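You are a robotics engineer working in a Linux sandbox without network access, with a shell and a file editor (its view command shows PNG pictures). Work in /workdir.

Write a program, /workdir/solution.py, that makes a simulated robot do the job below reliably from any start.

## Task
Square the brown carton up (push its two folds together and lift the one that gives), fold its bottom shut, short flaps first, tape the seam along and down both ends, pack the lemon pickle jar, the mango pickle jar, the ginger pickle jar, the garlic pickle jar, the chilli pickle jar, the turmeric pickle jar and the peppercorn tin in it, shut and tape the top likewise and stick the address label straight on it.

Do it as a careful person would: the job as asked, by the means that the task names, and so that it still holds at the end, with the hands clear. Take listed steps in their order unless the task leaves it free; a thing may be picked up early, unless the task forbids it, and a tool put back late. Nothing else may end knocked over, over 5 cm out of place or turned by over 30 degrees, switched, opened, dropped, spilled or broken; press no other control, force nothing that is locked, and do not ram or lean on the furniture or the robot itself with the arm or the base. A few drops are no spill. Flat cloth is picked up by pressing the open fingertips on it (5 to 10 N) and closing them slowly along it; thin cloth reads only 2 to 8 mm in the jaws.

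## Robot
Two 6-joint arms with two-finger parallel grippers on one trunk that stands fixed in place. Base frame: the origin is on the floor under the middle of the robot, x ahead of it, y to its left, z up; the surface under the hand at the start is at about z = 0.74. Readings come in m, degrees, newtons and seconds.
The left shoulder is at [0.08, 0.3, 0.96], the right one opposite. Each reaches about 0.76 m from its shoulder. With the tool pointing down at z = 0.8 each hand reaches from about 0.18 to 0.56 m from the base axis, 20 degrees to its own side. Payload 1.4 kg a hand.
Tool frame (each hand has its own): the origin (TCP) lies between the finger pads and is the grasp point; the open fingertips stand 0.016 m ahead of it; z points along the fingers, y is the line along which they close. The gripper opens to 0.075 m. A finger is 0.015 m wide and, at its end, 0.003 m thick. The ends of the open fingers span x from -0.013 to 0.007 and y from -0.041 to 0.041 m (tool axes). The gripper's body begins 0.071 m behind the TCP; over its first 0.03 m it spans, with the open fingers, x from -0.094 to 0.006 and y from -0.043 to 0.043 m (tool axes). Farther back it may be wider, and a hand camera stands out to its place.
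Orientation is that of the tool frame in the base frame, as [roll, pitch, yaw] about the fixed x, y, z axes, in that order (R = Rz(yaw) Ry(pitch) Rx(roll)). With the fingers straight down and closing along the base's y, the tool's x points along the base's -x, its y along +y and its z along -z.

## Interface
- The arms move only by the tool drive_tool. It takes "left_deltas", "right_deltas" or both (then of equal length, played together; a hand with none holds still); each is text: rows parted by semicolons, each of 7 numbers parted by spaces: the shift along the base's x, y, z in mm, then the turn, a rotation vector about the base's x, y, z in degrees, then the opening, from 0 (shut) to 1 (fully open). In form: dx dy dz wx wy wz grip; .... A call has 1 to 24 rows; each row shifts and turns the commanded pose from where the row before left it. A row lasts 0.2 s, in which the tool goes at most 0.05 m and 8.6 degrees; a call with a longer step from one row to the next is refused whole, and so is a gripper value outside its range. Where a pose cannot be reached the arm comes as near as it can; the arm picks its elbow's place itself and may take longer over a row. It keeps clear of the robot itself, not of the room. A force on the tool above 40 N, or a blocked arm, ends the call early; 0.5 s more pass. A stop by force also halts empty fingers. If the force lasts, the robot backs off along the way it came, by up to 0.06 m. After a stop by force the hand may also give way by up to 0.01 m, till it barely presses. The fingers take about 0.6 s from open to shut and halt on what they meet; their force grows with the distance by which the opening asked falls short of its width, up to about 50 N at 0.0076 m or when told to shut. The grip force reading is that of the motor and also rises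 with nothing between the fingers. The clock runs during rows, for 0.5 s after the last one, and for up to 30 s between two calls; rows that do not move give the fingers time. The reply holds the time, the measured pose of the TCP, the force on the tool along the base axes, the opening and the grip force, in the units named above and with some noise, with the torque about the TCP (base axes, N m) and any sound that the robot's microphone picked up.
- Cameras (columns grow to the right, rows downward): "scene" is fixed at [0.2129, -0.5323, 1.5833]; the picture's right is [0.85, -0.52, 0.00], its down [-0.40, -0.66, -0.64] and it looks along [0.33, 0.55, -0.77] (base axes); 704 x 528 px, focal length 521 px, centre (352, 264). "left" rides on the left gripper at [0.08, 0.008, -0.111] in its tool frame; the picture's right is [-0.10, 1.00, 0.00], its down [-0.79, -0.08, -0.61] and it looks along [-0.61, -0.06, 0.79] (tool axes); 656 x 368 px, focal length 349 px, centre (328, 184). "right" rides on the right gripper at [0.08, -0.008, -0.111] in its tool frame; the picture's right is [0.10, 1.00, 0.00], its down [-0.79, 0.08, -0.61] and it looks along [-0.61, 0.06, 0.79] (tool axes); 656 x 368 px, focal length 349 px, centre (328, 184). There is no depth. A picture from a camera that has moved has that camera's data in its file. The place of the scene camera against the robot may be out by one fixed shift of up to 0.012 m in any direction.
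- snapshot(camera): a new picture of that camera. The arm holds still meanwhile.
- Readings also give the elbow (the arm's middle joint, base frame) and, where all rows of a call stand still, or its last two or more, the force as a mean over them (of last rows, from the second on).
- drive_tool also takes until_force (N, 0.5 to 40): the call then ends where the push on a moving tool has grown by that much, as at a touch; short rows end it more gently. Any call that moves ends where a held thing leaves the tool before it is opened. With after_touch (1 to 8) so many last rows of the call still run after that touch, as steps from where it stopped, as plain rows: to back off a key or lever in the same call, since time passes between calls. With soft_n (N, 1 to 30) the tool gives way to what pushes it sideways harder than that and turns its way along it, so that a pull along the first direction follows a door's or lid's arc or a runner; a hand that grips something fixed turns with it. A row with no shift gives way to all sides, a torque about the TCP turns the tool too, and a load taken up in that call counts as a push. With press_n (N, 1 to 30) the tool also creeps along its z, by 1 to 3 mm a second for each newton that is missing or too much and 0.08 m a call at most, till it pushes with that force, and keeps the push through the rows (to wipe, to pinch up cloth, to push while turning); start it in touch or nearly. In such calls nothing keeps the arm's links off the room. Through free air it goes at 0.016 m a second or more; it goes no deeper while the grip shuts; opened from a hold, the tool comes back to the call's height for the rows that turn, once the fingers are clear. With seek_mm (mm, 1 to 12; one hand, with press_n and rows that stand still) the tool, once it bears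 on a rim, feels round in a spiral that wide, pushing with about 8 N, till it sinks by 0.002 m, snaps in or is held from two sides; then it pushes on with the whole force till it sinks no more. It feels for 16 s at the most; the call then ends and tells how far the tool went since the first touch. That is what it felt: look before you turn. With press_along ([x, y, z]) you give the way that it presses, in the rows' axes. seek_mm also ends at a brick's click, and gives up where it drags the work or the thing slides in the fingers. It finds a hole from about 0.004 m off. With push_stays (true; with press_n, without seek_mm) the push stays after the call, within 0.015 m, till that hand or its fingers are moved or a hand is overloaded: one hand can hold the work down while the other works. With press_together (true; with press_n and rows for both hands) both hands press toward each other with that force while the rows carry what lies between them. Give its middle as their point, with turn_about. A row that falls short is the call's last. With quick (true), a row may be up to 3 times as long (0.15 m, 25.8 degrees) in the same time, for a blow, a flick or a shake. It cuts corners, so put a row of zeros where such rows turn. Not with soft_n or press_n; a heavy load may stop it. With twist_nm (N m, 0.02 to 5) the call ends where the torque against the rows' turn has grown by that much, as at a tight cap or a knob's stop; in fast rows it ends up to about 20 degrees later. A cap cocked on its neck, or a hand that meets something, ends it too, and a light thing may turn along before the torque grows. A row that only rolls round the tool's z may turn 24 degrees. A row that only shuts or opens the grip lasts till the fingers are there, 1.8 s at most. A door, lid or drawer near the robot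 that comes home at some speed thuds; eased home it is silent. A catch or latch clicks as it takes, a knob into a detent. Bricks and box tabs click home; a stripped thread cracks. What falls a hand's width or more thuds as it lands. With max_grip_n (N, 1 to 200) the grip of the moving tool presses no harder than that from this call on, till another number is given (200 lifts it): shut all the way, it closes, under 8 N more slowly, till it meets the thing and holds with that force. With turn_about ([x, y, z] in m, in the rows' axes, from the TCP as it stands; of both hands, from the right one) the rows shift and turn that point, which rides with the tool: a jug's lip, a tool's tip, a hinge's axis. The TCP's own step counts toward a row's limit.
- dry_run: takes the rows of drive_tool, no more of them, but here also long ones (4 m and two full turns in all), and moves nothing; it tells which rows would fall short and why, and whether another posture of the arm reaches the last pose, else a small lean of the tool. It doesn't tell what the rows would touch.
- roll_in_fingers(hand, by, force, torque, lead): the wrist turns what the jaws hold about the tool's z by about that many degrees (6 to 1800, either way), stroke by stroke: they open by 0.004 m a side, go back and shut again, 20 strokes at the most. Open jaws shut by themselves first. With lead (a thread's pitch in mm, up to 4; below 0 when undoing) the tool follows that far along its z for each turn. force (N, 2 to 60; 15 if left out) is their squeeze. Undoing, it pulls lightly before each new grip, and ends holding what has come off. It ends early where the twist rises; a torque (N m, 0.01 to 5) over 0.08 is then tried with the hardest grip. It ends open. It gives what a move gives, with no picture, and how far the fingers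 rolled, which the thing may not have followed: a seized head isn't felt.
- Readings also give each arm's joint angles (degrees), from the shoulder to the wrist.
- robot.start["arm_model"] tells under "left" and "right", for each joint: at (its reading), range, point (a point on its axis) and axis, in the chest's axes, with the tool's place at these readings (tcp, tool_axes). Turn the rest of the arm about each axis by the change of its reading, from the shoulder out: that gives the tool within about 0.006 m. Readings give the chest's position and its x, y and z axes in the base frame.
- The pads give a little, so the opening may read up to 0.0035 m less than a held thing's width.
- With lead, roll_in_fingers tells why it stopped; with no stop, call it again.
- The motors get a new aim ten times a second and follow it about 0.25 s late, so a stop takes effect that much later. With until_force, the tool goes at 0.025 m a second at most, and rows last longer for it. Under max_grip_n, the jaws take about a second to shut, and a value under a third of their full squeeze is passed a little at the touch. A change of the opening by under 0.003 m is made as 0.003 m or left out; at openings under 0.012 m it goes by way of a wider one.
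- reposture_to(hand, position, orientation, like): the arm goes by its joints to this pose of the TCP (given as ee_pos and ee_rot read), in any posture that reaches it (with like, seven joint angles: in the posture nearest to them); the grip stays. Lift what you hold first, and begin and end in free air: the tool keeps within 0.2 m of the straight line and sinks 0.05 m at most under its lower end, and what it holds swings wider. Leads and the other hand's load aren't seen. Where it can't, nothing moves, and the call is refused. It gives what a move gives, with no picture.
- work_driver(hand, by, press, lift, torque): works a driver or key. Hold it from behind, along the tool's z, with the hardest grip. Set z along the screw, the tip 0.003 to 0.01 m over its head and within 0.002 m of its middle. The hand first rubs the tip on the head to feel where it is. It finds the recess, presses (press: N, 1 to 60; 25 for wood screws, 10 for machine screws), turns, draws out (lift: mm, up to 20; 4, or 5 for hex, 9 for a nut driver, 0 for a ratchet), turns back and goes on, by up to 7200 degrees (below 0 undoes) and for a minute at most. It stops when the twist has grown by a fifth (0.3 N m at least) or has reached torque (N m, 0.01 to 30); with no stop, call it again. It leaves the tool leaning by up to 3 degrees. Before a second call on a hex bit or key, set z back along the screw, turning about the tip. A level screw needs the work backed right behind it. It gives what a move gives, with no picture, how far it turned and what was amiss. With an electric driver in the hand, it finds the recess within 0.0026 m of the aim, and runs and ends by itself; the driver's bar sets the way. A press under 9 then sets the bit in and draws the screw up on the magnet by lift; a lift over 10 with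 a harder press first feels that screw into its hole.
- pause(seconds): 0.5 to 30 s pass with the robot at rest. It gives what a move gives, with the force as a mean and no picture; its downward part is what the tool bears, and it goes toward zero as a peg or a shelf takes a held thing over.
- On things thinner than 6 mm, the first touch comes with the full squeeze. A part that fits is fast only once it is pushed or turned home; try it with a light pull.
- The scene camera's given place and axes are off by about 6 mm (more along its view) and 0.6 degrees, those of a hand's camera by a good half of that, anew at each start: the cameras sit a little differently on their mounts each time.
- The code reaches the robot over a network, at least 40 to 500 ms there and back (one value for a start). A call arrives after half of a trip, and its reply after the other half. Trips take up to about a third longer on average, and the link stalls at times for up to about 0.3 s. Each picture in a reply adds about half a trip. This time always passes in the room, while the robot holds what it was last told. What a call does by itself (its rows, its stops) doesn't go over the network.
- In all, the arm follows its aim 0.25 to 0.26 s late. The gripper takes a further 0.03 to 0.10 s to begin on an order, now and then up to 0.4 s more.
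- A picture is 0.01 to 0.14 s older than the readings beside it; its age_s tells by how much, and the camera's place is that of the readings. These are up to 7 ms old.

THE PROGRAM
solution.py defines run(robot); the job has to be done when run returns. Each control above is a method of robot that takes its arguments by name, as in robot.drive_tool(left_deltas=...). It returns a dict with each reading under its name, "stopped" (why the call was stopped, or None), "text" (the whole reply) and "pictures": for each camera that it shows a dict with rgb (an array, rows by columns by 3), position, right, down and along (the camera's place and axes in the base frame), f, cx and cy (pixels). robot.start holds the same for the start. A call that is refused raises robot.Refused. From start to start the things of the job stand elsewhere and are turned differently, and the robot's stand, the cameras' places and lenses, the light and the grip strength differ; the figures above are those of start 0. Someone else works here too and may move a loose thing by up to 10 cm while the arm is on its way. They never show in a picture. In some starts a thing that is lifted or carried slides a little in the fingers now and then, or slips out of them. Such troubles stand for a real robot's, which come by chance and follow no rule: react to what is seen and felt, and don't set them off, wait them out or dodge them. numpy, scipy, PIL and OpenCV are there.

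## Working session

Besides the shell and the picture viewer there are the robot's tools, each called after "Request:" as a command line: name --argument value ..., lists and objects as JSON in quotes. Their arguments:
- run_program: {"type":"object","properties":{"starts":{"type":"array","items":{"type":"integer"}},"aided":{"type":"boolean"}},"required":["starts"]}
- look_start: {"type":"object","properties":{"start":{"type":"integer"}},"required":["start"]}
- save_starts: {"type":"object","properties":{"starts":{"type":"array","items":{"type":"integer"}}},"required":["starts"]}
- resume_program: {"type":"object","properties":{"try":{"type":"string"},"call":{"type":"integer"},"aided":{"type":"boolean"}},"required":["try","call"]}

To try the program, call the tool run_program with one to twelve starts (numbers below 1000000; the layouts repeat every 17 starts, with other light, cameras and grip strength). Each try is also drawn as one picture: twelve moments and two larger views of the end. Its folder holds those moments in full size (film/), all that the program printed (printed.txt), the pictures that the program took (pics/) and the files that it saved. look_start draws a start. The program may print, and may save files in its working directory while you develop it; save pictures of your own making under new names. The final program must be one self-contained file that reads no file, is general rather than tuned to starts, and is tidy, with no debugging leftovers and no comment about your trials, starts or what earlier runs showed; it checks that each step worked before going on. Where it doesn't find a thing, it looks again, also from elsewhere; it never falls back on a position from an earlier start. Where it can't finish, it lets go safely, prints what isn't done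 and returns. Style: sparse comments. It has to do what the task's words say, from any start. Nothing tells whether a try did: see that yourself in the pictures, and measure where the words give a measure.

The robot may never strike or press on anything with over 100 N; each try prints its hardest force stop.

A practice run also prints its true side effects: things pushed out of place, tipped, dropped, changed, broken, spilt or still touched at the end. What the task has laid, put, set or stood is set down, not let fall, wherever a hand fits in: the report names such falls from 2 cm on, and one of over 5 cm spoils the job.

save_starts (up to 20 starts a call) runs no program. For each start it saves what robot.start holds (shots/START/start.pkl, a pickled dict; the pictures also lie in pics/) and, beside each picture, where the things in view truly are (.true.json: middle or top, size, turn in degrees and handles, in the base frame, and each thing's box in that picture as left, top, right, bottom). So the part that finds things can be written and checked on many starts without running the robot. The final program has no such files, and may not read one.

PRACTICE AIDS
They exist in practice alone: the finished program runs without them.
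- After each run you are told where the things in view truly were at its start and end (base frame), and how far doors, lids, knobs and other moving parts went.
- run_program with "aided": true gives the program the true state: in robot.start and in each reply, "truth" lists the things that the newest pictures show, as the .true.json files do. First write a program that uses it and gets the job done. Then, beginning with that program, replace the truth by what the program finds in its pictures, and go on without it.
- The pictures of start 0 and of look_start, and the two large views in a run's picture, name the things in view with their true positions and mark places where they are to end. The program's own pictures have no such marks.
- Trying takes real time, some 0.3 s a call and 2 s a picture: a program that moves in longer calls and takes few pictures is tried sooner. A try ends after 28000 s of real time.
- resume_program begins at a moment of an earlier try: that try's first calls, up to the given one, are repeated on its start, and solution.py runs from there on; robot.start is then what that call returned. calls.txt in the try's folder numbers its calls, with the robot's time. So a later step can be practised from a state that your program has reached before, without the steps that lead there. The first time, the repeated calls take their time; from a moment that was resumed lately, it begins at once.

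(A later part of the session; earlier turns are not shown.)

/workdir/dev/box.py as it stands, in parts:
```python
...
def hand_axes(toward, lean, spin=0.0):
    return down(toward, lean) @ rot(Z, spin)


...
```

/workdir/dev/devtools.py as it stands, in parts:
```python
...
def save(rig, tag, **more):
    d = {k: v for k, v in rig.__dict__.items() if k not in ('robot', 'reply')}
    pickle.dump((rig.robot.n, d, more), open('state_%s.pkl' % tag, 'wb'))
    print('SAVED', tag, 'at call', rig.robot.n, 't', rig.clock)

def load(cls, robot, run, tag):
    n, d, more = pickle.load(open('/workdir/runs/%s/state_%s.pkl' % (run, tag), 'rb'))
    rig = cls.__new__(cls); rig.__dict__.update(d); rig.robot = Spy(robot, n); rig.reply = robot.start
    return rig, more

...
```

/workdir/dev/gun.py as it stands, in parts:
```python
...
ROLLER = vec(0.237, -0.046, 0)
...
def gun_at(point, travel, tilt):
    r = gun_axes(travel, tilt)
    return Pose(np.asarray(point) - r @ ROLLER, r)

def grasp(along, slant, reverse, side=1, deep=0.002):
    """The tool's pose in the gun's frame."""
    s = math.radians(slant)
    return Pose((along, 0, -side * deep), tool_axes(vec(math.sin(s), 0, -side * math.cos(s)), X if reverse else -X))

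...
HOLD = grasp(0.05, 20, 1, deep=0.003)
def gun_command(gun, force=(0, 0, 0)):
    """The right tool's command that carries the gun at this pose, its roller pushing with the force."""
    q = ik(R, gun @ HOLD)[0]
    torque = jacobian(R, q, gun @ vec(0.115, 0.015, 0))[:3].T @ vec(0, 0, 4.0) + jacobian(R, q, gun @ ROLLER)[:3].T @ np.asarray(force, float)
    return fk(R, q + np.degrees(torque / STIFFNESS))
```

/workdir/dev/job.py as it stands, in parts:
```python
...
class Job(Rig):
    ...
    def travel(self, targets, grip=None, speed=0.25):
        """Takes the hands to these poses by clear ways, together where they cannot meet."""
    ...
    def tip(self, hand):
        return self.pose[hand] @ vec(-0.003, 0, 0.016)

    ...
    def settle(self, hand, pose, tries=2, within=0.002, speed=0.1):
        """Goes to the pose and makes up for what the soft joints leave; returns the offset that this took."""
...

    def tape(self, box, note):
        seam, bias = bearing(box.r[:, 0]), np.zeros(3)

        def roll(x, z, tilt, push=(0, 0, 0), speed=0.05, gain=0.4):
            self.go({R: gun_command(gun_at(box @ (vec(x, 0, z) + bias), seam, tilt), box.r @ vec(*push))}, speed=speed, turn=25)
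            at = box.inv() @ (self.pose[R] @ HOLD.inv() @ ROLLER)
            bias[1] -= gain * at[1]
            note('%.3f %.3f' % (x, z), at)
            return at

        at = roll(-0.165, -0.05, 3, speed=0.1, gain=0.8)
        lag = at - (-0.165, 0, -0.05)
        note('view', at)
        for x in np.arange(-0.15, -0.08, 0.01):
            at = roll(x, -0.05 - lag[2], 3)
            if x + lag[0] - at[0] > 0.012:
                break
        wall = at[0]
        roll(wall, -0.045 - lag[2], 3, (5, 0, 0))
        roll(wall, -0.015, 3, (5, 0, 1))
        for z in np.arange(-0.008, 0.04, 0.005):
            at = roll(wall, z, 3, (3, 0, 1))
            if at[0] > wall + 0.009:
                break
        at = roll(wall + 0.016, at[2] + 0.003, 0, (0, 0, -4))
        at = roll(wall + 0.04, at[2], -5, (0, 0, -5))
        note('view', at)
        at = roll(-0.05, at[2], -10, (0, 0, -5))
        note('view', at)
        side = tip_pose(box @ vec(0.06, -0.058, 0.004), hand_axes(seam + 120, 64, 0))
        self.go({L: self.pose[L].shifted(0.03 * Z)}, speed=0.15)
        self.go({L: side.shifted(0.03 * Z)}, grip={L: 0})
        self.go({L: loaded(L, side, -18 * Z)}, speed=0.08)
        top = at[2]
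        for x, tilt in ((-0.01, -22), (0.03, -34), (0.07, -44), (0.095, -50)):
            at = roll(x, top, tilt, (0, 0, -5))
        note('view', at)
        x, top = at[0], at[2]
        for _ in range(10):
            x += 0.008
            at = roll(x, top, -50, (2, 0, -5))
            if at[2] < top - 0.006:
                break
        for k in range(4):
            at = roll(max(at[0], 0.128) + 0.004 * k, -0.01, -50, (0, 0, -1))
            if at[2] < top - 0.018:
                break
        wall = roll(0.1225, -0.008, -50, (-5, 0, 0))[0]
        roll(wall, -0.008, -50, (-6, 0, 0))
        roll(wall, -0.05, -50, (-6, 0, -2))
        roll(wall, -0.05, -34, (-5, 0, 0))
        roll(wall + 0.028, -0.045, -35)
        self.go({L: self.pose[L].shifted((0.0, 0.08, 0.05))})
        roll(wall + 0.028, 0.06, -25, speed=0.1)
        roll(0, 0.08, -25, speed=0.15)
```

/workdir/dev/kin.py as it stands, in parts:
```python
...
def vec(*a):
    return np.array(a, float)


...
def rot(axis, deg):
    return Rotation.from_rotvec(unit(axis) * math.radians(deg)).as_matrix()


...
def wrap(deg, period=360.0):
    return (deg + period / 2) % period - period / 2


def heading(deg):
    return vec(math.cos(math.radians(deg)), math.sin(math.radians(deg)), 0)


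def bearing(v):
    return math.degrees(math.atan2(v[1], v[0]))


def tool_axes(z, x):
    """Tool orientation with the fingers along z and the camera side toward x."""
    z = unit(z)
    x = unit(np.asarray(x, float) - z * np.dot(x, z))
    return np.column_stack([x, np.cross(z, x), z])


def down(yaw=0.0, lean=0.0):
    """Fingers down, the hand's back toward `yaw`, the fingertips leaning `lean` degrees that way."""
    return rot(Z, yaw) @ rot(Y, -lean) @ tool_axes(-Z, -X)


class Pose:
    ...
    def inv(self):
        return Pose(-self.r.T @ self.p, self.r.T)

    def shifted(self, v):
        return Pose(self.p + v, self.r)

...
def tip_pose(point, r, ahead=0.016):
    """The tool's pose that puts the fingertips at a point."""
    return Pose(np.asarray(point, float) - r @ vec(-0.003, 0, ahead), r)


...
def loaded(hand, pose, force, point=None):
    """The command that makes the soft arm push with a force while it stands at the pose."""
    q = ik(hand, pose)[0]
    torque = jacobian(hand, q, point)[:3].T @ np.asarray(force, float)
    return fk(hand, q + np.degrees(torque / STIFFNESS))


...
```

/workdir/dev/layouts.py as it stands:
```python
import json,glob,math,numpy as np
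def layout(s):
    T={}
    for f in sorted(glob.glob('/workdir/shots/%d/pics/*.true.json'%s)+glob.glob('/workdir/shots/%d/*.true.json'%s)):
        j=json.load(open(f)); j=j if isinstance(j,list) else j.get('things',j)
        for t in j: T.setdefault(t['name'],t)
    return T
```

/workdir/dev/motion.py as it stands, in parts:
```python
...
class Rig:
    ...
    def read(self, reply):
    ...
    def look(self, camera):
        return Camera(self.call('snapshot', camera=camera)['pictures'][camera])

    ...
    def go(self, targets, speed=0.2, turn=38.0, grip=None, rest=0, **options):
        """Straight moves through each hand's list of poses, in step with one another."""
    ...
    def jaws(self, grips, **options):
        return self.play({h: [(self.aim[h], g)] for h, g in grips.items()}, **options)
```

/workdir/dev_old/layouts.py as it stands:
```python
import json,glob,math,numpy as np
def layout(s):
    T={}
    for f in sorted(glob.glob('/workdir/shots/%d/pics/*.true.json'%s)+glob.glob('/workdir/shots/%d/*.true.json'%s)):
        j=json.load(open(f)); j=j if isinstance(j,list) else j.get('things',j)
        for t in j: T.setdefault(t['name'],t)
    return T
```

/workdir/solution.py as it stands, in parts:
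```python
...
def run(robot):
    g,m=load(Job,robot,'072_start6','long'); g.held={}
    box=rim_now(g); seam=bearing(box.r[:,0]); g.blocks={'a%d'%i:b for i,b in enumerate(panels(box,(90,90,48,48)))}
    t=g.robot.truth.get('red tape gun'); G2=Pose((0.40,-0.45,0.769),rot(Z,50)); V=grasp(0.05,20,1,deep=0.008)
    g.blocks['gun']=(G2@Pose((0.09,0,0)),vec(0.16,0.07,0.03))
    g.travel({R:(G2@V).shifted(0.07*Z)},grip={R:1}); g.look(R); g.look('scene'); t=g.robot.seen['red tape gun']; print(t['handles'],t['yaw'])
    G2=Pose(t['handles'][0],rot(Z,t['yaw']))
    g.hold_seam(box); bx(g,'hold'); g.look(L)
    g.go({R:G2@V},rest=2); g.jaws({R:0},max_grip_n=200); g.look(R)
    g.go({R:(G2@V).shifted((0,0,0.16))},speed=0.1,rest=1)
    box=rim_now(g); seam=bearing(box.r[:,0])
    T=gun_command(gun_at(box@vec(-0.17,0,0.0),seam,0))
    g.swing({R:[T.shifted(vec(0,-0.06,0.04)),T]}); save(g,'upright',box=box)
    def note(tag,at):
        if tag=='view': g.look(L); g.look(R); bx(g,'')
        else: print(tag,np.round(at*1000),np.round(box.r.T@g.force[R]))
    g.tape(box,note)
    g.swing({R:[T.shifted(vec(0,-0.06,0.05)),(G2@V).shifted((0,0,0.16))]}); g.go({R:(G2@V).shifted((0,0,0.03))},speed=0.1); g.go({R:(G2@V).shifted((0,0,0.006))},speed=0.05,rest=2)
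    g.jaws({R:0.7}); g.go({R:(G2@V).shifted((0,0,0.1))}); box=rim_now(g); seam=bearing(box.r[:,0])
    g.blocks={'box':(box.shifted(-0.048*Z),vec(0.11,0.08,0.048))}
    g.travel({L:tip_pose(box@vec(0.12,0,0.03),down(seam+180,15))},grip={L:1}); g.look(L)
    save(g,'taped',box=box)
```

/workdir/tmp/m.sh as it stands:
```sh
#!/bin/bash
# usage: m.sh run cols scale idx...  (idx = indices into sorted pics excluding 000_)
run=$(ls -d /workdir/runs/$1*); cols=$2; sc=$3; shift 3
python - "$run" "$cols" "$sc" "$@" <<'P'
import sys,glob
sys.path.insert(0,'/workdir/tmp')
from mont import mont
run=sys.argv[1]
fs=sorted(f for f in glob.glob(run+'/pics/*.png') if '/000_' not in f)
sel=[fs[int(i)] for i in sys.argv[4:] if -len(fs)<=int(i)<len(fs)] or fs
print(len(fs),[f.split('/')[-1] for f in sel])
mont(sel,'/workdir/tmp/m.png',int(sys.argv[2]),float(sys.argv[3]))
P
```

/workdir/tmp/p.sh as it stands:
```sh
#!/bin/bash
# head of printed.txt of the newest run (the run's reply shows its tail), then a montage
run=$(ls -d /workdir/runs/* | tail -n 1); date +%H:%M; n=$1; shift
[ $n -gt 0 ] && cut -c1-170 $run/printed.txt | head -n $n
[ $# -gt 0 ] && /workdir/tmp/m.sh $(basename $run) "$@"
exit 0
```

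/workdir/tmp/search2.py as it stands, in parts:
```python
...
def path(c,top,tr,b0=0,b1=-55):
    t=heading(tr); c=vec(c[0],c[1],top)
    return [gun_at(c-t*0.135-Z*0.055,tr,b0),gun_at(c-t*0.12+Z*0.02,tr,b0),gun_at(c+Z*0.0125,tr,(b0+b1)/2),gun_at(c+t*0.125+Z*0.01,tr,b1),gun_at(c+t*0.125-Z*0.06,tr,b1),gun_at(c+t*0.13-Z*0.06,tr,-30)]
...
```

View /workdir/tmp/m.png

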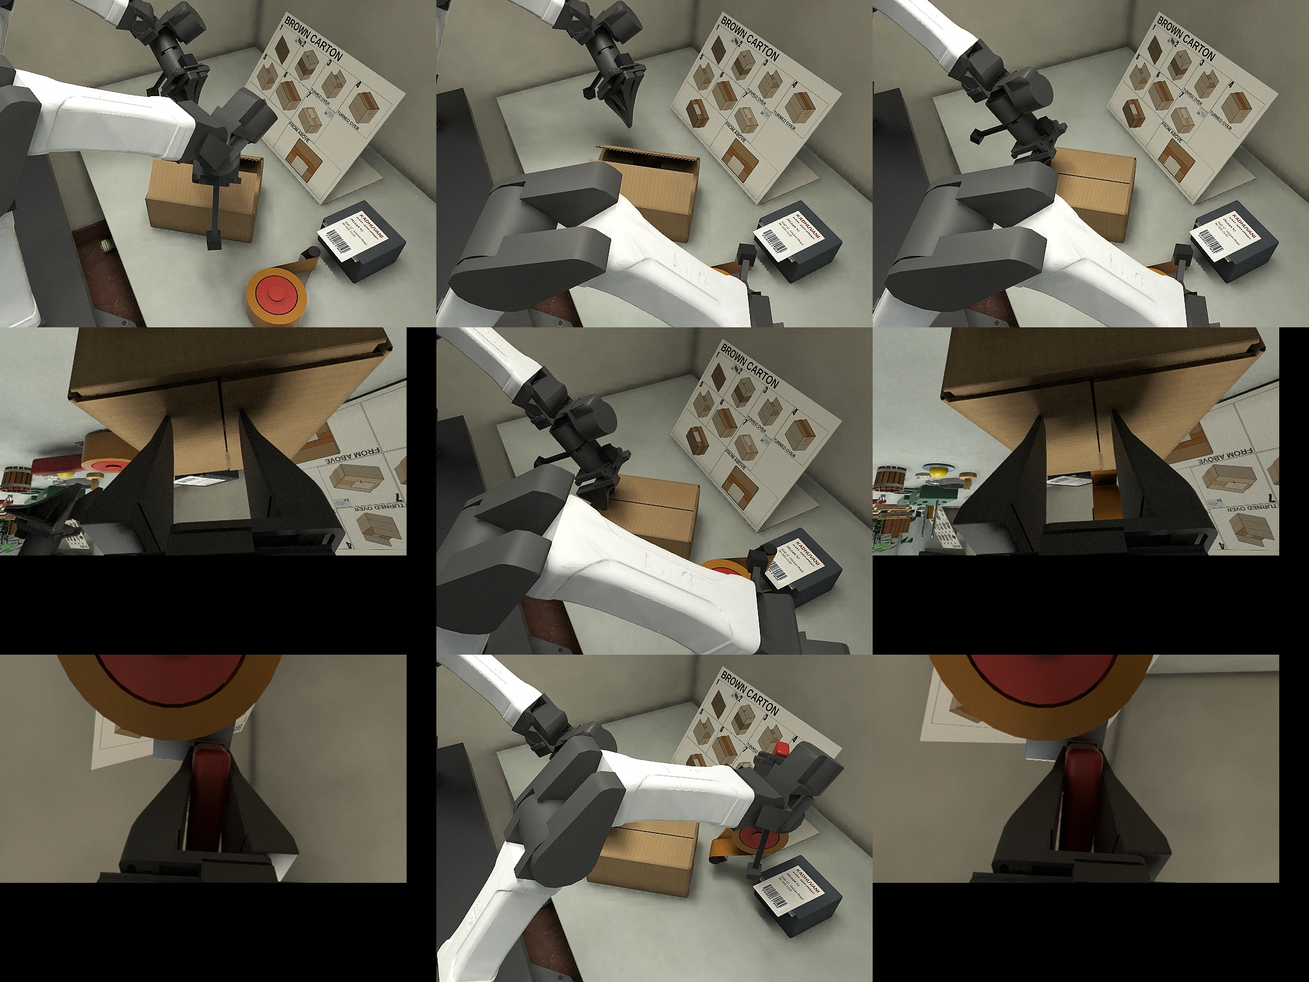

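```bash
cd /workdir; python - <<'E'
s=open('dev/job.py').read()
s=s[:s.index("    def tape(self, box, note):")]
s+='''    def tape(self, box, note):
        seam, bias = bearing(box.r[:, 0]), np.zeros(3)

        def roll(x, z, tilt, push=(0, 0, 0), free=(0, 0.4, 0), speed=0.05):
            self.go({R: gun_command(gun_at(box @ (vec(x, 0, z) + bias), seam, tilt), box.r @ vec(*push))}, speed=speed, turn=25)
            at = box.inv() @ (self.pose[R] @ HOLD.inv() @ ROLLER)
            bias[:] = np.clip(bias + free * (vec(x, 0, z) - at), -0.02, 0.02)
            note('%.3f %.3f' % (x, z), at)
            return at

        at = roll(-0.17, -0.04, 3, speed=0.1)
        note('view', at)
        for x in np.arange(-0.16, -0.08, 0.01):
            last, at = at, roll(x, -0.05, 3, free=(0, 0.4, 0.4))
            if x - at[0] > 0.012 and at[0] - last[0] < 0.004:
                break
        wall = at[0]
        wall = roll(wall, -0.035, 3, (5, 0, 0), (0, 0.4, 0.3))[0]
        for z in np.arange(-0.015, 0.04, 0.008):
            at = roll(wall, z, 3, (4 if z < 0 else 3, 0, 0), (0, 0.4, 0.3))
            if at[0] > wall + 0.016:
                break
        else:
            at = roll(wall + 0.03, 0.03, 3)
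        bias[2] = 0
        at = roll(max(at[0], wall + 0.028), 0.01, 0, (0, 0, -4))
        note('view', at)
        top = at[2] - 0.004
        at = roll(-0.05, top, -10, (0, 0, -5))
        note('view', at)
        side = tip_pose(box @ vec(0.06, -0.058, 0.004), hand_axes(seam + 120, 64, 0))
        self.go({L: self.pose[L].shifted(0.03 * Z)}, speed=0.15)
        self.go({L: side.shifted(0.03 * Z)}, grip={L: 0})
        self.go({L: loaded(L, side, -18 * Z)}, speed=0.08)
        for x, tilt in ((-0.01, -22), (0.03, -34), (0.065, -44), (0.09, -50)):
            at = roll(x, top, tilt, (0, 0, -5))
        note('view', at)
        x, top = max(at[0], 0.085), at[2]
        for _ in range(10):
            x += 0.008
            at = roll(x, top, -50, (2, 0, -5))
            if at[2] < top - 0.008:
                break
        for k in range(5):
            at = roll(at[0] + 0.004 * k + 0.002, top - 0.028, -50, (0, 0, -1))
            if at[2] < top - 0.02:
                break
        wall = roll(at[0] - 0.012, top - 0.026, -50, (-5, 0, 0))[0]
        roll(wall, top - 0.026, -50, (-6, 0, 0))
        roll(wall, top - 0.068, -50, (-6, 0, -2))
        roll(wall, top - 0.068, -34, (-5, 0, 0))
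        roll(wall + 0.028, top - 0.063, -35)
        self.go({L: self.pose[L].shifted((0.0, 0.08, 0.05))})
        roll(wall + 0.028, 0.06, -25, speed=0.1)
        roll(0, 0.08, -25, speed=0.15)
'''
open('dev/job.py','w').write(s)
s=open('solution.py').read()
a=s.index("    g,m=load"); b=s.index("    def note")
s=s[:a]+'''    g,m=load(Job,robot,'073_start6','upright'); g.held={}; box=m['box']; seam=bearing(box.r[:,0]); T=g.aim[R]
    G2=Pose((0.396,-0.456,0.769),rot(Z,50)); V=grasp(0.05,20,1,deep=0.008)
'''+s[b:]
open('solution.py','w').write(s.replace("g.look(L); g.look(R); bx","g.look(L); bx"))
E
```

```text
(no output)
```

Request:
resume_program --try "073_start6" --call 562 --aided true

```text
start 6: the program ran to its end; ended at 880 s after 50 calls; force stops 0; side effects: pc mango on the floor; pc mango was dropped, not set down; picture: runs/074_start6/film.png
truly, at the start (base frame, m): brown carton middle [0.435, 0.03, 0.742], turned -90.0 degrees; lemon pickle jar middle [0.26, 0.24, 0.775], turned -124.0 degrees; brown carton inside top [0.393, 0.03, 0.823], turned -90.0 degrees; mango pickle jar middle [0.376, 0.186, 0.775], turned -51.0 degrees; ginger pickle jar middle [0.609, 0.344, 0.775], turned -44.0 degrees; garlic pickle jar middle [0.402, 0.403, 0.775], turned 85.0 degrees; chilli pickle jar middle [0.565, 0.22, 0.775], turned 149.0 degrees; turmeric pickle jar middle [0.604, 0.131, 0.775], turned -24.0 degrees; peppercorn tin middle [0.643, 0.263, 0.766], turned 78.0 degrees; address label middle [0.65, -0.31, 0.815], turned -90.0 degrees; brown carton back bottom flap middle [0.346, -0.13, 0.751], turned to 0.0 degrees (shut 90.0, open 0.0); brown carton front bottom flap middle [0.346, 0.03, 0.742], turned to 0.0 degrees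 (shut 90.0, open 0.0); brown carton left bottom flap middle [0.35, 0.06, 0.748], turned to 0.0 degrees (shut 90.0, open 0.0); brown carton right bottom flap middle [0.35, -0.16, 0.745], turned to -0.0 degrees (shut 90.0, open 0.0); brown carton back wall middle [0.435, -0.13, 0.751], turned to 178.0 degrees (shut 90.0, open 0.0); brown carton left wall middle [0.435, 0.06, 0.748], turned to 2.0 degrees (shut 90.0, open 0.0)
truly, at the end (base frame, m): brown carton middle [0.407, -0.127, 0.79], turned 142.0 degrees; address label middle [0.65, -0.31, 0.815], turned -90.0 degrees; brown carton right top flap middle [0.401, -0.018, 0.834], turned to 89.9 degrees (shut 90.0, open 0.0); brown carton right wall middle [0.369, 0.007, 0.79], turned to 89.9 degrees (shut 90.0, open 0.0); red tape gun middle [0.455, -0.385, 0.769], turned 44.0 degrees; brown carton front top flap middle [0.432, -0.095, 0.838], turned to 90.2 degrees (shut 90.0, open 0.0); brown carton back top flap middle [0.483, -0.03, 0.838], turned to 90.0 degrees (shut 90.0, open 0.0); brown carton back wall middle [0.508, 0.002, 0.79], turned to 90.1 degrees (shut 90.0, open 0.0); brown carton left top flap middle [0.513, -0.106, 0.834], turned to 89.9 degrees (shut 90.0, open 0.0); lemon coaster middle [0.435, -0.585, 0.743], turned -90.0 degrees; brown carton left wall middle [0.545, -0.132, 0.79], turned to 89.9 degrees (shut 90.0, open 0.0); wooden plunger middle [0.525, -0.635, 0.765], turned -90.0 degrees; slatted press cage middle [0.345, -0.65, 0.768], turned -90.0 degrees; label feeder middle [0.676, -0.31, 0.777], turned -90.0 degrees; spouted pan middle [0.507, -0.754, 0.75], turned -78.0 degrees; juice cup middle [0.365, -0.78, 0.758], turned -90.0 degrees
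truly, parts that move: brown carton back bottom flap turns from 90 (shut) to 0 (open) degrees: 0 at the start, 0 to 0 on the way, 0 at the end; brown carton front bottom flap turns from 90 (shut) to 0 (open) degrees: 0 at the start, 0 to 0 on the way, 0 at the end; brown carton left bottom flap turns from 90 (shut) to 0 (open) degrees: 0 at the start, 0 to 0 on the way, 0 at the end; brown carton right bottom flap turns from 90 (shut) to 0 (open) degrees: -0 at the start, -0 to -0 on the way, -0 at the end; brown carton back wall turns from 90 (shut) to 0 (open) degrees: 178 at the start, 90 to 178 on the way, 90.1 at the end; brown carton left wall turns from 90 (shut) to 0 (open) degrees: 2 at the start, 2 to 90 on the way, 89.9 at the end; brown carton front top flap turns from 90 (shut) to 0 (open) degrees: 48.7 at the start, 48.7 to 90.3 on the way, 90.2 at the end; brown carton back top flap turns from 90 (shut) to 0 (open) degrees: 50.5 at the start, 50.5 to 90 on the way, 90 at the end
-0.170 -0.040 [-170.    1.  -33.] [-1. -1. -2.]
#565  walls [90.0] c[ 0.457 -0.062  0.79 ] u-38 tilt0 bt=89 ft=90 lt=90 rt=90 
-0.160 -0.050 [-157.    5.  -55.] [-4. -2. -4.]
-0.150 -0.050 [-145.    5.  -63.] [-3. -1. -5.]
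-0.140 -0.050 [-138.   -0.  -53.] [-6. -3. -4.]
-0.130 -0.050 [-131.    0.  -53.] [-6. -3. -4.]
-0.120 -0.050 [-131.   -0.  -50.] [-7. -4. -4.]
-0.110 -0.050 [-130.   -1.  -48.] [-7. -3. -4.]
  [572 drive_tool]  {'heard': 'rip'}
-0.130 -0.035 [-126.  -10.  -20.] [-2.  0. -4.]
-0.126 -0.015 [-127.   -6.  -19.] [-1.  1. -6.]
-0.126 -0.007 [-127.   -2.  -14.] [-2.  1. -7.]
-0.126 0.001 [-125.    0.   -2.] [-1.  2. -5.]
-0.126 0.009 [-93.   9.   8.] [ 0.  0. -5.]
  [577 drive_tool]  {'heard': 'rip'}
-0.093 0.010 [-85.   5.   7.] [-5. -2.  2.]
#579  walls [89.9] c[ 0.457 -0.062  0.79 ] u-38 tilt0 bt=90 ft=90 lt=90 rt=90 
  [580 drive_tool]  {'heard': 'rip'}
-0.050 0.003 [-66.  -9.  11.] [-2. -1.  5.]
#582  walls [89.9] c[ 0.457 -0.062  0.79 ] u-38 tilt0 bt=90 ft=90 lt=90 rt=90 
  [586 drive_tool]  {'heard': 'rip'}
-0.010 0.003 [-24. -10.  15.] [-3. -4.  3.]
  [587 drive_tool]  {'heard': 'rip, rip'}
0.030 0.003 [21. -9. 17.] [-2. -2.  4.]
  [588 drive_tool]  {'heard': 'rip'}
0.065 0.003 [60.  1. 17.] [-1.  1.  3.]
  [589 drive_tool]  {'heard': 'rip'}
0.090 0.003 [81.  4. 16.] [-3.  4.  3.]
#591  walls [89.9] c[ 0.457 -0.062  0.79 ] u-38 tilt0 bt=90 ft=90 lt=90 rt=90 
0.093 0.016 [95. -1. 17.] [-2.  1. -1.]
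  [593 drive_tool]  {'heard': 'rip'}
0.101 0.016 [109.  -3.  17.] [-2.  2. -1.]
0.109 0.016 [131.   5.  -1.] [-1.  1. -2.]
0.133 -0.012 [131.  12. -19.] [-2.  2. -2.]
  [596 drive_tool]  {'heard': 'rip'}
0.119 -0.010 [124.   6. -13.] [ 7.  1. -4.]
0.124 -0.010 [124.   5. -13.] [ 5.  4. -4.]
  [598 drive_tool]  {'heard': 'rip, snap, rip'}
0.124 -0.052 [125.  -1. -52.] [ 7.  0. -1.]
  [599 drive_tool]  {'heard': 'rip, snap'}
0.124 -0.052 [128.  -9. -46.] [ 8.  1. -4.]
0.152 -0.047 [144.  12. -52.] [-1.  2. -6.]
0.152 0.060 [147.   9.  46.] [ 0. -2. -6.]
0.000 0.080 [ 4.  7. 70.] [ 1.  3. -6.]
SAVED taped at call 612 t 879.1
```

```bash
cd /workdir; tmp/p.sh 0 3 0.66 2 4 5 7 8 9; 
```

```text
02:29
10 ['666_left.png', '669_left.png', '670_scene.png', '679_scene.png', '698_scene.png', '700_left.png']
```

View /workdir/tmp/m.png

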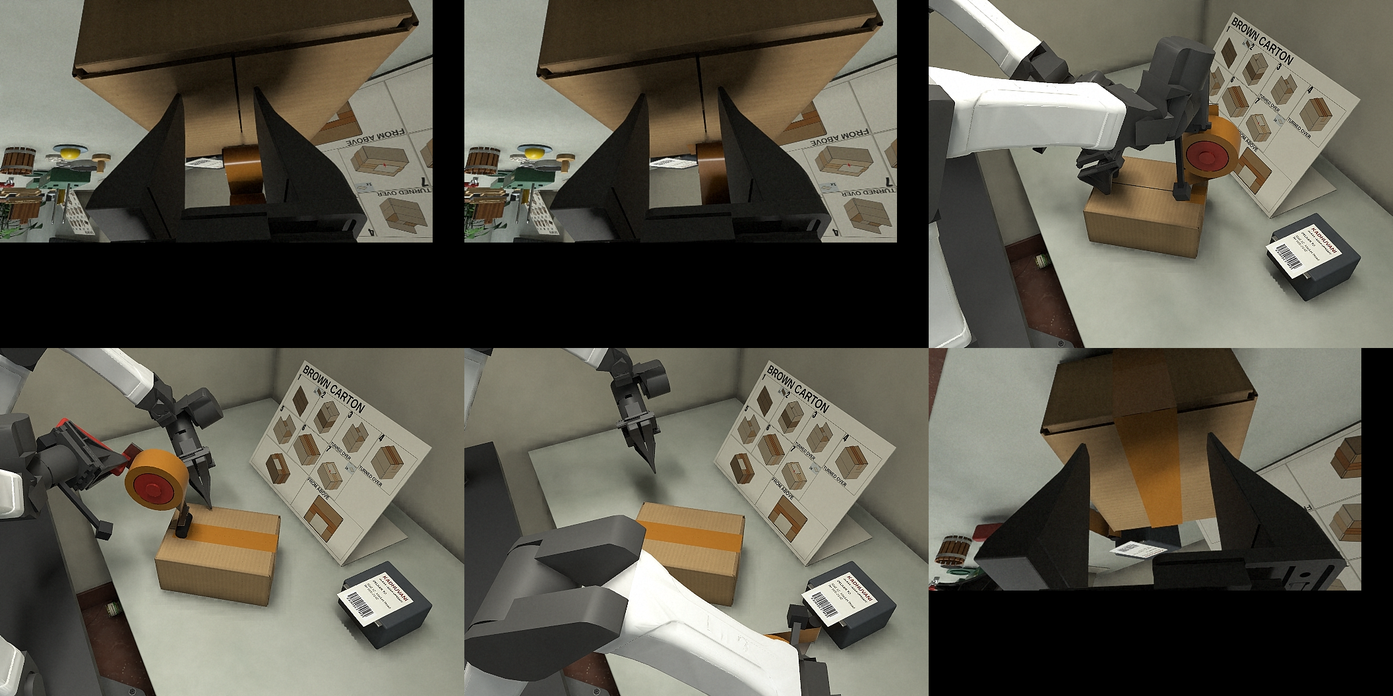

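```bash
cd /workdir; python - <<'E'
from PIL import Image
import numpy as np
a=Image.open('runs/074_start6/pics/700_left.png').convert('RGB').crop((170,0,520,200)).resize((700,400),Image.LANCZOS)
a=Image.fromarray((255*(np.array(a)/255.)**0.55).astype('uint8'))
b=Image.open('runs/074_start6/pics/679_scene.png').convert('RGB').crop((150,130,450,400)).resize((600,540),Image.LANCZOS)
M=Image.new('RGB',(1300,540)); M.paste(a,(0,0)); M.paste(b,(700,0)); M.save('tmp/m.png')
E
cat > tmp/t.py <<'E'
import sys; sys.path.insert(0,'dev')
from job import *
for z in (0.838,0.916):
  for c in ((0.445,-0.06),(0.47,-0.06),(0.47,-0.1),(0.49,-0.04)):
    for seam in (138,146,154):
        box=Pose((*c,z),rot(Z,seam))
        m=lambda x,zz,b:round(ik(R,gun_at(box@vec(x,0,zz),seam,b)@HOLD)[1])
        print(z,c,seam,'A',m(-0.17,-0.05,3),m(-0.125,0.02,3),'B',[(m(0.1,0.015,b),m(0.135,0.0,b),m(0.125,-0.05,b)) for b in (-50,-58)])
E
python tmp/t.py
```

```text
0.838 (0.445, -0.06) 138 A 41 44 B [(45, 40, 42), (39, 35, 36)]
0.838 (0.445, -0.06) 146 A 34 37 B [(37, 39, 33), (36, 39, 32)]
0.838 (0.445, -0.06) 154 A 16 21 B [(28, 28, 21), (25, 26, 21)]
0.838 (0.47, -0.06) 138 A 40 42 B [(49, 44, 45), (43, 38, 39)]
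0.838 (0.47, -0.06) 146 A 22 26 B [(38, 39, 34), (37, 39, 31)]
0.838 (0.47, -0.06) 154 A 4 10 B [(29, 29, 23), (26, 27, 22)]
0.838 (0.47, -0.1) 138 A 37 40 B [(40, 42, 36), (39, 39, 34)]
0.838 (0.47, -0.1) 146 A 19 24 B [(31, 31, 25), (28, 30, 25)]
0.838 (0.47, -0.1) 154 A 1 8 B [(23, 21, 14), (18, 18, 13)]
0.838 (0.49, -0.04) 138 A 32 33 B [(51, 46, 47), (45, 41, 41)]
0.838 (0.49, -0.04) 146 A 13 17 B [(44, 45, 39), (42, 44, 33)]
0.838 (0.49, -0.04) 154 A -5 1 B [(34, 34, 28), (31, 31, 26)]
0.916 (0.445, -0.06) 138 A 35 29 B [(45, 40, 42), (39, 35, 36)]
0.916 (0.445, -0.06) 146 A 18 15 B [(50, 47, 41), (46, 41, 40)]
0.916 (0.445, -0.06) 154 A 0 0 B [(42, 41, 31), (37, 37, 29)]
0.916 (0.47, -0.06) 138 A 24 20 B [(49, 44, 45), (43, 38, 40)]
0.916 (0.47, -0.06) 146 A 7 5 B [(51, 51, 42), (47, 45, 41)]
0.916 (0.47, -0.06) 154 A -11 -10 B [(43, 41, 32), (38, 37, 29)]
0.916 (0.47, -0.1) 138 A 21 18 B [(51, 45, 44), (45, 39, 41)]
0.916 (0.47, -0.1) 146 A 4 3 B [(44, 43, 34), (40, 40, 32)]
0.916 (0.47, -0.1) 154 A -14 -13 B [(38, 35, 25), (32, 30, 21)]
0.916 (0.49, -0.04) 138 A 16 12 B [(51, 46, 47), (45, 41, 42)]
0.916 (0.49, -0.04) 146 A -2 -3 B [(56, 54, 47), (53, 48, 46)]
0.916 (0.49, -0.04) 154 A -19 -18 B [(48, 46, 37), (42, 42, 34)]
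```

View /workdir/tmp/m.png

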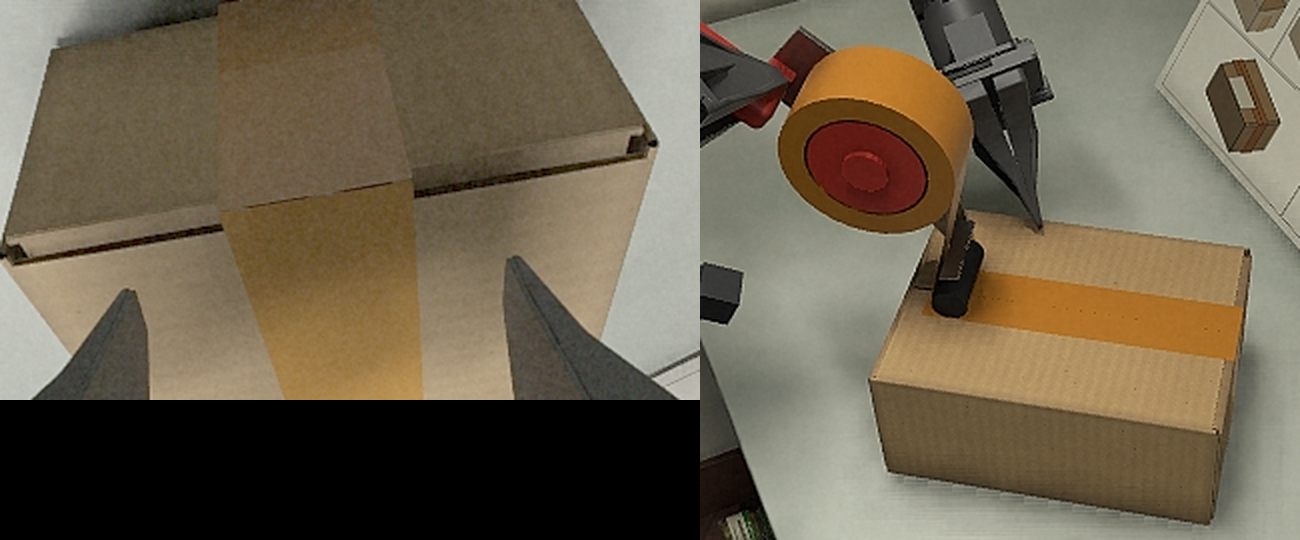

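```bash
cd /workdir; cat > tmp/t.py <<'E'
import sys; sys.path.insert(0,'dev')
from job import *
from layouts import layout
def ax(d,inc,side): 
    z=heading(d)*math.cos(math.radians(inc))-Z*math.sin(math.radians(inc)); return tool_axes(z,side*heading(d+90))
for s in range(17):
    t=layout(s); lab=t.get('address label')
    if not lab: print(s,'none'); continue
    d=lab['yaw']+90; p=vec(*lab['centre'])-0.045*heading(d)
    print(s,np.round(p,2),d,[[round(ik(R,tip_pose(p,ax(d,inc,sd)))[1]) for inc in (10,20,30,40)] for sd in (1,-1)])
for seam in (141,160,180,200):
  box=Pose((0.455,-0.06,0.838),rot(Z,seam))
  for y in (0.035,-0.035):
    p=box@vec(0.045,y,0.006)
    print(seam,y,[[round(ik(R,tip_pose(p,ax(seam+180,inc,sd)))[1]) for inc in (20,30,40,50)] for sd in (1,-1)])
E
python tmp/t.py
```

```text
0 [ 0.72 -0.32  0.82] 24.0 [[30, 28, 20, 8], [22, 17, 12, 9]]
1 [ 0.61 -0.37  0.82] 24.0 [[27, 44, 49, 55], [13, 12, 6, 2]]
2 [ 0.6  -0.41  0.82] 0.0 [[13, 32, 39, 41], [8, 24, 23, 22]]
3 [ 0.62 -0.34  0.82] 0.0 [[12, 30, 34, 35], [10, 28, 28, 28]]
4 [ 0.69 -0.32  0.82] -10.0 [[24, 26, 25, 24], [27, 34, 36, 38]]
5 [ 0.64 -0.32  0.82] -29.0 [[16, 15, 11, 7], [28, 45, 51, 49]]
6 [ 0.6  -0.31  0.82] 0.0 [[7, 26, 32, 33], [7, 25, 30, 31]]
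7 [ 0.64 -0.39  0.82] 18.0 [[30, 44, 50, 44], [18, 16, 11, 8]]
8 [ 0.61 -0.34  0.82] 8.0 [[13, 31, 39, 42], [7, 24, 23, 21]]
9 [ 0.6  -0.31  0.82] 0.0 [[7, 26, 32, 33], [7, 25, 30, 31]]
10 [ 0.68 -0.41  0.82] 13.0 [[33, 41, 44, 32], [23, 18, 15, 12]]
11 [ 0.6  -0.31  0.82] -10.0 [[5, 24, 25, 24], [9, 28, 37, 39]]
12 [ 0.73 -0.34  0.82] -5.0 [[28, 29, 29, 27], [29, 30, 31, 25]]
13 [ 0.65 -0.26  0.82] 0.0 [[16, 28, 28, 28], [18, 32, 33, 35]]
14 [ 0.64 -0.32  0.82] 14.0 [[19, 38, 42, 45], [12, 22, 20, 18]]
15 [ 0.63 -0.27  0.82] -33.0 [[18, 9, 2, -2], [35, 40, 46, 39]]
16 [ 0.65 -0.31  0.82] 0.0 [[17, 30, 31, 32], [17, 29, 30, 31]]
141 0.035 [[-36, -47, -55, -61], [19, 28, 31, 32]]
141 -0.035 [[-40, -50, -56, -61], [-8, 3, 5, 5]]
160 0.035 [[-25, -31, -32, -32], [21, 31, 41, 51]]
160 -0.035 [[-31, -36, -37, -37], [20, 30, 40, 42]]
180 0.035 [[11, 5, 1, 0], [32, 36, 43, 51]]
180 -0.035 [[4, -3, -8, -10], [33, 40, 48, 57]]
200 0.035 [[6, 19, 26, 26], [12, 23, 31, 40]]
200 -0.035 [[11, 18, 17, 15], [22, 32, 39, 48]]
```

```bash
cd /workdir; cat > solution.py <<'E'
import sys; sys.path.insert(0,'/workdir/dev')
from job import *
from devtools import *
def ax(d,inc): 
    z=heading(d)*math.cos(math.radians(inc))-Z*math.sin(math.radians(inc)); return tool_axes(z,-heading(d+90))
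def lab(g,tag,cams=('scene',)):
    for c in cams:
        g.look(c); t=g.robot.seen.get('address label'); print(tag,c,t and (t['centre'],t['yaw'],t['tilt'],t['foot_top_z']),np.round(g.tip(R),3),np.round(g.force[R]),g.width[R])
def run(robot):
    g,m=load(Job,robot,'074_start6','taped'); g.held={}; box=m['box']; seam=bearing(box.r[:,0])
    G2=Pose((0.396,-0.456,0.769),rot(Z,44)); g.blocks['gun']=(G2@Pose((0.09,0,0)),vec(0.16,0.07,0.03)); g.blocks['feeder']=(Pose((0.676,-0.31,0.777)),vec(0.06,0.06,0.04))
    c=vec(0.65,-0.31,0.815); d=0; u=heading(d); P=tip_pose(c-0.039*u,ax(d,28))
    g.travel({L:Pose((0.33,0.25,0.98),down(0)),R:P.shifted(-0.05*u+0.02*Z)},grip={R:0.5})
    bias=g.settle(R,P.shifted(-0.04*u)); lab(g,'before',(R,'scene'))
    g.go({R:P.shifted(bias)},speed=0.05,rest=1); lab(g,'at',(R,))
    g.jaws({R:0}); lab(g,'shut',(R,)); save(g,'shut',box=box)
    for k in (0.02,0.05,0.09,0.13):
        g.go({R:P.shifted(bias-k*u+0.35*k*Z)},speed=0.05,rest=1); lab(g,'pull %.2f'%k)
    g.go({R:g.aim[R].shifted(0.06*Z)}); lab(g,'up',(R,'scene'))
    g.held={R:np.array([[x,0,z,0.03] for x in (-0.02,0.02) for z in (0.04,0.09)])}
    Q=tip_pose(box@vec(0.039,0.034,0.09),ax(seam+180,20))
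    g.travel({R:Q}); lab(g,'over',(R,'scene')); save(g,'over',box=box)
E
```

```text
(no output)
```

Request:
resume_program --try "074_start6" --call 612 --aided true

```text
start 6: the program ran to its end; ended at 912 s after 25 calls; force stops 0; side effects: pc mango on the floor; pc label is still touched; pc mango was dropped, not set down; picture: runs/075_start6/film.png
truly, at the start (base frame, m): brown carton middle [0.435, 0.03, 0.742], turned -90.0 degrees; lemon pickle jar middle [0.26, 0.24, 0.775], turned -124.0 degrees; brown carton inside top [0.393, 0.03, 0.823], turned -90.0 degrees; mango pickle jar middle [0.376, 0.186, 0.775], turned -51.0 degrees; ginger pickle jar middle [0.609, 0.344, 0.775], turned -44.0 degrees; garlic pickle jar middle [0.402, 0.403, 0.775], turned 85.0 degrees; chilli pickle jar middle [0.565, 0.22, 0.775], turned 149.0 degrees; turmeric pickle jar middle [0.604, 0.131, 0.775], turned -24.0 degrees; peppercorn tin middle [0.643, 0.263, 0.766], turned 78.0 degrees; address label middle [0.65, -0.31, 0.815], turned -90.0 degrees; brown carton back bottom flap middle [0.346, -0.13, 0.751], turned to 0.0 degrees (shut 90.0, open 0.0); brown carton front bottom flap middle [0.346, 0.03, 0.742], turned to 0.0 degrees (shut 90.0, open 0.0); brown carton left bottom flap middle [0.35, 0.06, 0.748], turned to 0.0 degrees (shut 90.0, open 0.0); brown carton right bottom flap middle [0.35, -0.16, 0.745], turned to -0.0 degrees (shut 90.0, open 0.0); brown carton back wall middle [0.435, -0.13, 0.751], turned to 178.0 degrees (shut 90.0, open 0.0); brown carton left wall middle [0.435, 0.06, 0.748], turned to 2.0 degrees (shut 90.0, open 0.0)
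truly, at the end (base frame, m): brown carton middle [0.407, -0.127, 0.79], turned 142.0 degrees; mango pickle jar middle [0.23, 0.473, 0.025], turned -90.0 degrees; address label middle [0.44, -0.094, 0.899], turned -131.0 degrees; brown carton front top flap middle [0.432, -0.095, 0.838], turned to 90.2 degrees (shut 90.0, open 0.0); brown carton right top flap middle [0.401, -0.018, 0.834], turned to 89.9 degrees (shut 90.0, open 0.0); brown carton back top flap middle [0.483, -0.03, 0.838], turned to 90.0 degrees (shut 90.0, open 0.0); brown carton left top flap middle [0.513, -0.106, 0.834], turned to 89.9 degrees (shut 90.0, open 0.0); brown carton right wall middle [0.369, 0.007, 0.79], turned to 89.9 degrees (shut 90.0, open 0.0); brown carton back wall middle [0.508, 0.002, 0.79], turned to 90.1 degrees (shut 90.0, open 0.0); brown carton left wall middle [0.545, -0.132, 0.79], turned to 89.9 degrees (shut 90.0, open 0.0); red tape gun middle [0.471, -0.376, 0.769], turned 40.0 degrees; label feeder middle [0.676, -0.31, 0.777], turned -90.0 degrees; carton leaflet middle [0.784, 0.03, 0.873], turned -90.0 degrees
truly, parts that move: brown carton back bottom flap turns from 90 (shut) to 0 (open) degrees: 0 at the start, 0 to 0 on the way, 0 at the end; brown carton front bottom flap turns from 90 (shut) to 0 (open) degrees: 0 at the start, 0 to 90 on the way, 90 at the end; brown carton left bottom flap turns from 90 (shut) to 0 (open) degrees: 0 at the start, 0 to 0 on the way, 0 at the end; brown carton right bottom flap turns from 90 (shut) to 0 (open) degrees: -0 at the start, -0 to -0 on the way, -0 at the end; brown carton back wall turns from 90 (shut) to 0 (open) degrees: 178 at the start, 90 to 178 on the way, 90.1 at the end; brown carton left wall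 turns from 90 (shut) to 0 (open) degrees: 2 at the start, 2 to 90 on the way, 89.9 at the end; brown carton right top flap turns from 90 (shut) to 0 (open) degrees: 90 at the start, 89.9 to 90 on the way, 89.9 at the end; brown carton right wall turns from 90 (shut) to 0 (open) degrees: 90 at the start, 89.9 to 90 on the way, 89.9 at the end
before right ([0.65, -0.31, 0.815], -90.0, 0, [0.814, 0.816]) [ 0.577 -0.31   0.826] [-2.  0.  5.] 0.0375
before scene ([0.65, -0.31, 0.815], -90.0, 0, [0.814, 0.816]) [ 0.577 -0.31   0.826] [-2.  0.  5.] 0.0375
at right ([0.65, -0.31, 0.815], -90.0, 0, [0.814, 0.816]) [ 0.61  -0.313  0.822] [-8.  0.  8.] 0.0375
shut right ([0.654, -0.31, 0.824], -91.0, 2, [0.815, 0.833]) [ 0.615 -0.312  0.834] [-7.  0.  6.] 0.0003
SAVED shut at call 623 t 895.4
pull 0.02 scene ([0.64, -0.31, 0.824], -91.0, 3, [0.815, 0.833]) [ 0.601 -0.312  0.835] [3. 0. 1.] 0.0003
pull 0.05 scene ([0.593, -0.314, 0.813], -93.0, 26, [0.792, 0.834]) [ 0.558 -0.313  0.817] [ 2. -1. -2.] 0.0003
pull 0.09 scene ([0.552, -0.314, 0.806], -92.0, 7, [0.792, 0.82]) [ 0.512 -0.313  0.822] [ 3.  0. -2.] 0.0003
pull 0.13 scene ([0.511, -0.312, 0.814], -92.0, 21, [0.792, 0.836]) [ 0.473 -0.313  0.837] [ 2. -0. -2.] 0.0003
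up right ([0.497, -0.311, 0.854], -92.0, 46, [0.814, 0.895]) [ 0.47  -0.313  0.896] [-2. -0. -2.] 0.0003
up scene ([0.498, -0.311, 0.856], -92.0, 44, [0.816, 0.895]) [ 0.47  -0.313  0.896] [-2. -0. -2.] 0.0003
over right ([0.44, -0.094, 0.899], -131.0, 35, [0.868, 0.93]) [ 0.408 -0.068  0.93 ] [-1. -6.  0.] 0.0003
over scene ([0.44, -0.094, 0.899], -131.0, 36, [0.868, 0.93]) [ 0.408 -0.068  0.93 ] [-1. -6.  0.] 0.0003
SAVED over at call 637 t 911.1
```

```bash
cd /workdir; tmp/p.sh 0 3 0.66 0 1 3 5 8 9 10 11; 
```

```text
02:34
13 ['703_left.png', '709_right.png', '712_right.png', '716_scene.png', '722_scene.png', '724_right.png', '725_scene.png', '727_right.png']
```

View /workdir/tmp/m.png

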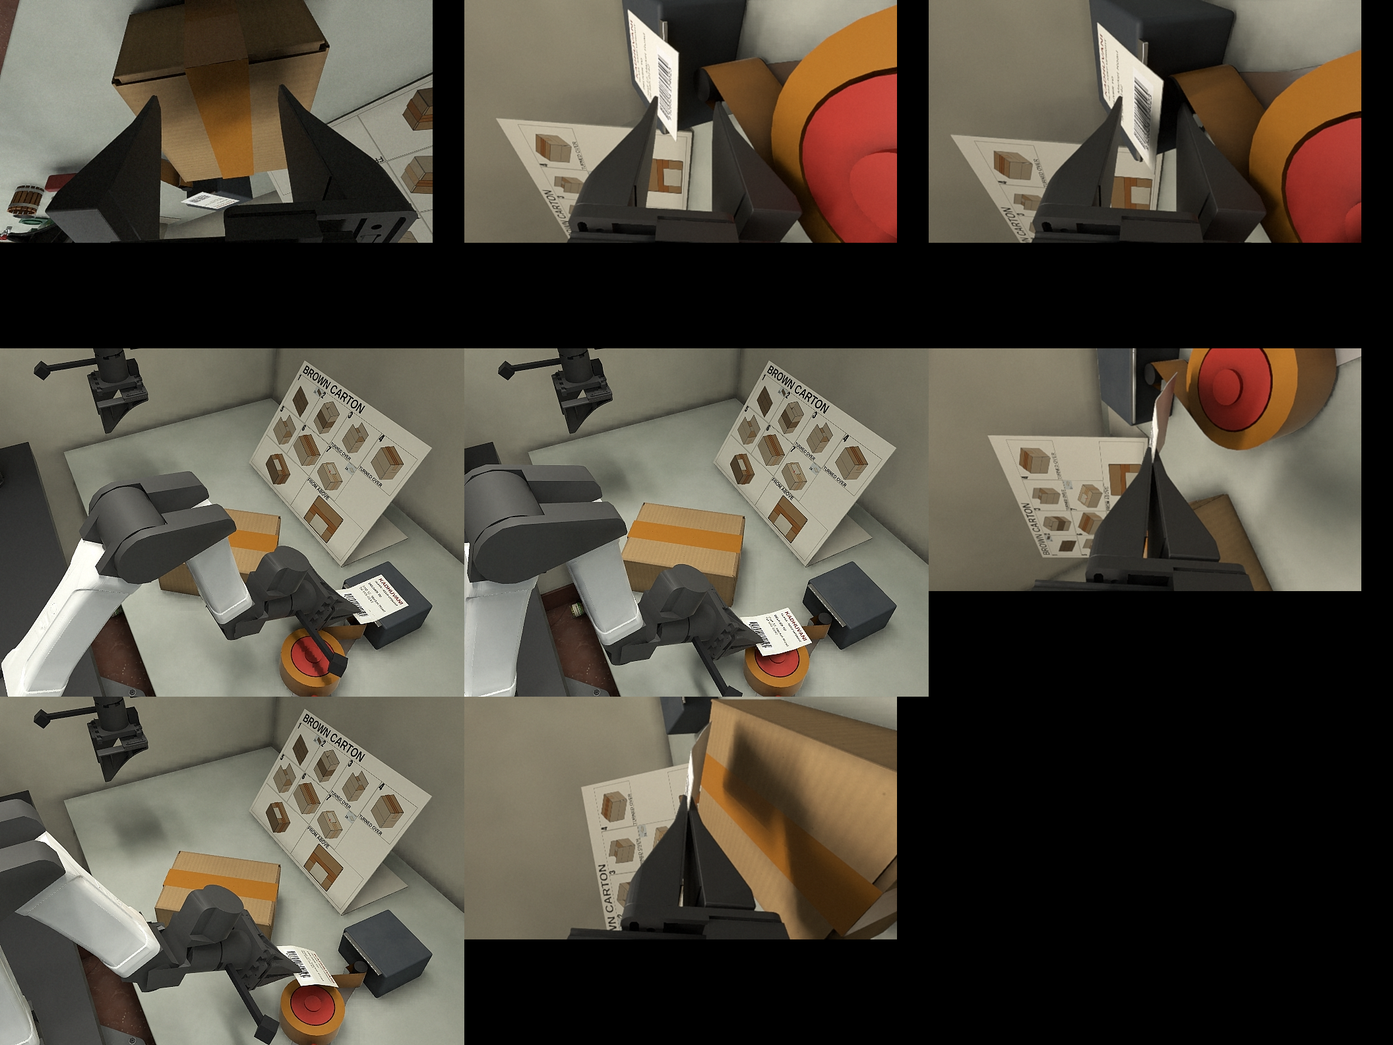

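```bash
cd /workdir; cat > solution.py <<'E'
import sys; sys.path.insert(0,'/workdir/dev')
from job import *
from devtools import *
def ax(d,inc): 
    z=heading(d)*math.cos(math.radians(inc))-Z*math.sin(math.radians(inc)); return tool_axes(z,-heading(d+90))
def run(robot):
    g,m=load(Job,robot,'075_start6','over'); g.held={}; box=m['box']; seam=bearing(box.r[:,0])
    def lab(tag,cams=('scene',)):
        for c in cams:
            g.look(c); t=g.robot.seen.get('address label'); print(tag,c[0],t and (np.round(1000*(box.inv()@vec(*t['centre']))),round(wrap(t['yaw']-90-seam,180)),t['tilt'],t['foot_top_z']),np.round(1000*(box.inv()@g.tip(R))),np.round(box.r.T@g.force[R]))
    Q=lambda x,z,inc=20:tip_pose(box@vec(x,0.034,z),ax(seam+180,inc))
    bias=g.settle(R,Q(0.022,0.075)); lab('hover')
    for x,z in ((0.022,0.055),(0.03,0.04),(0.036,0.025),(0.04,0.008)):
        g.go({R:Q(x,z).shifted(bias)},speed=0.05); lab('lay')
    lab('laid',(R,)); save(g,'laid',box=box)
    g.go({R:Q(0.04,0.014).shifted(bias)},grip={R:0.2},speed=0.03,rest=3); lab('open',(R,))
    for x in (0.055,0.075,0.11):
        g.go({R:Q(x,0.014).shifted(bias)},speed=0.04); lab('back')
    g.go({R:Q(0.11,0.08)}); lab('free',(R,'scene')); save(g,'free',box=box)
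E
```

```text
(no output)
```

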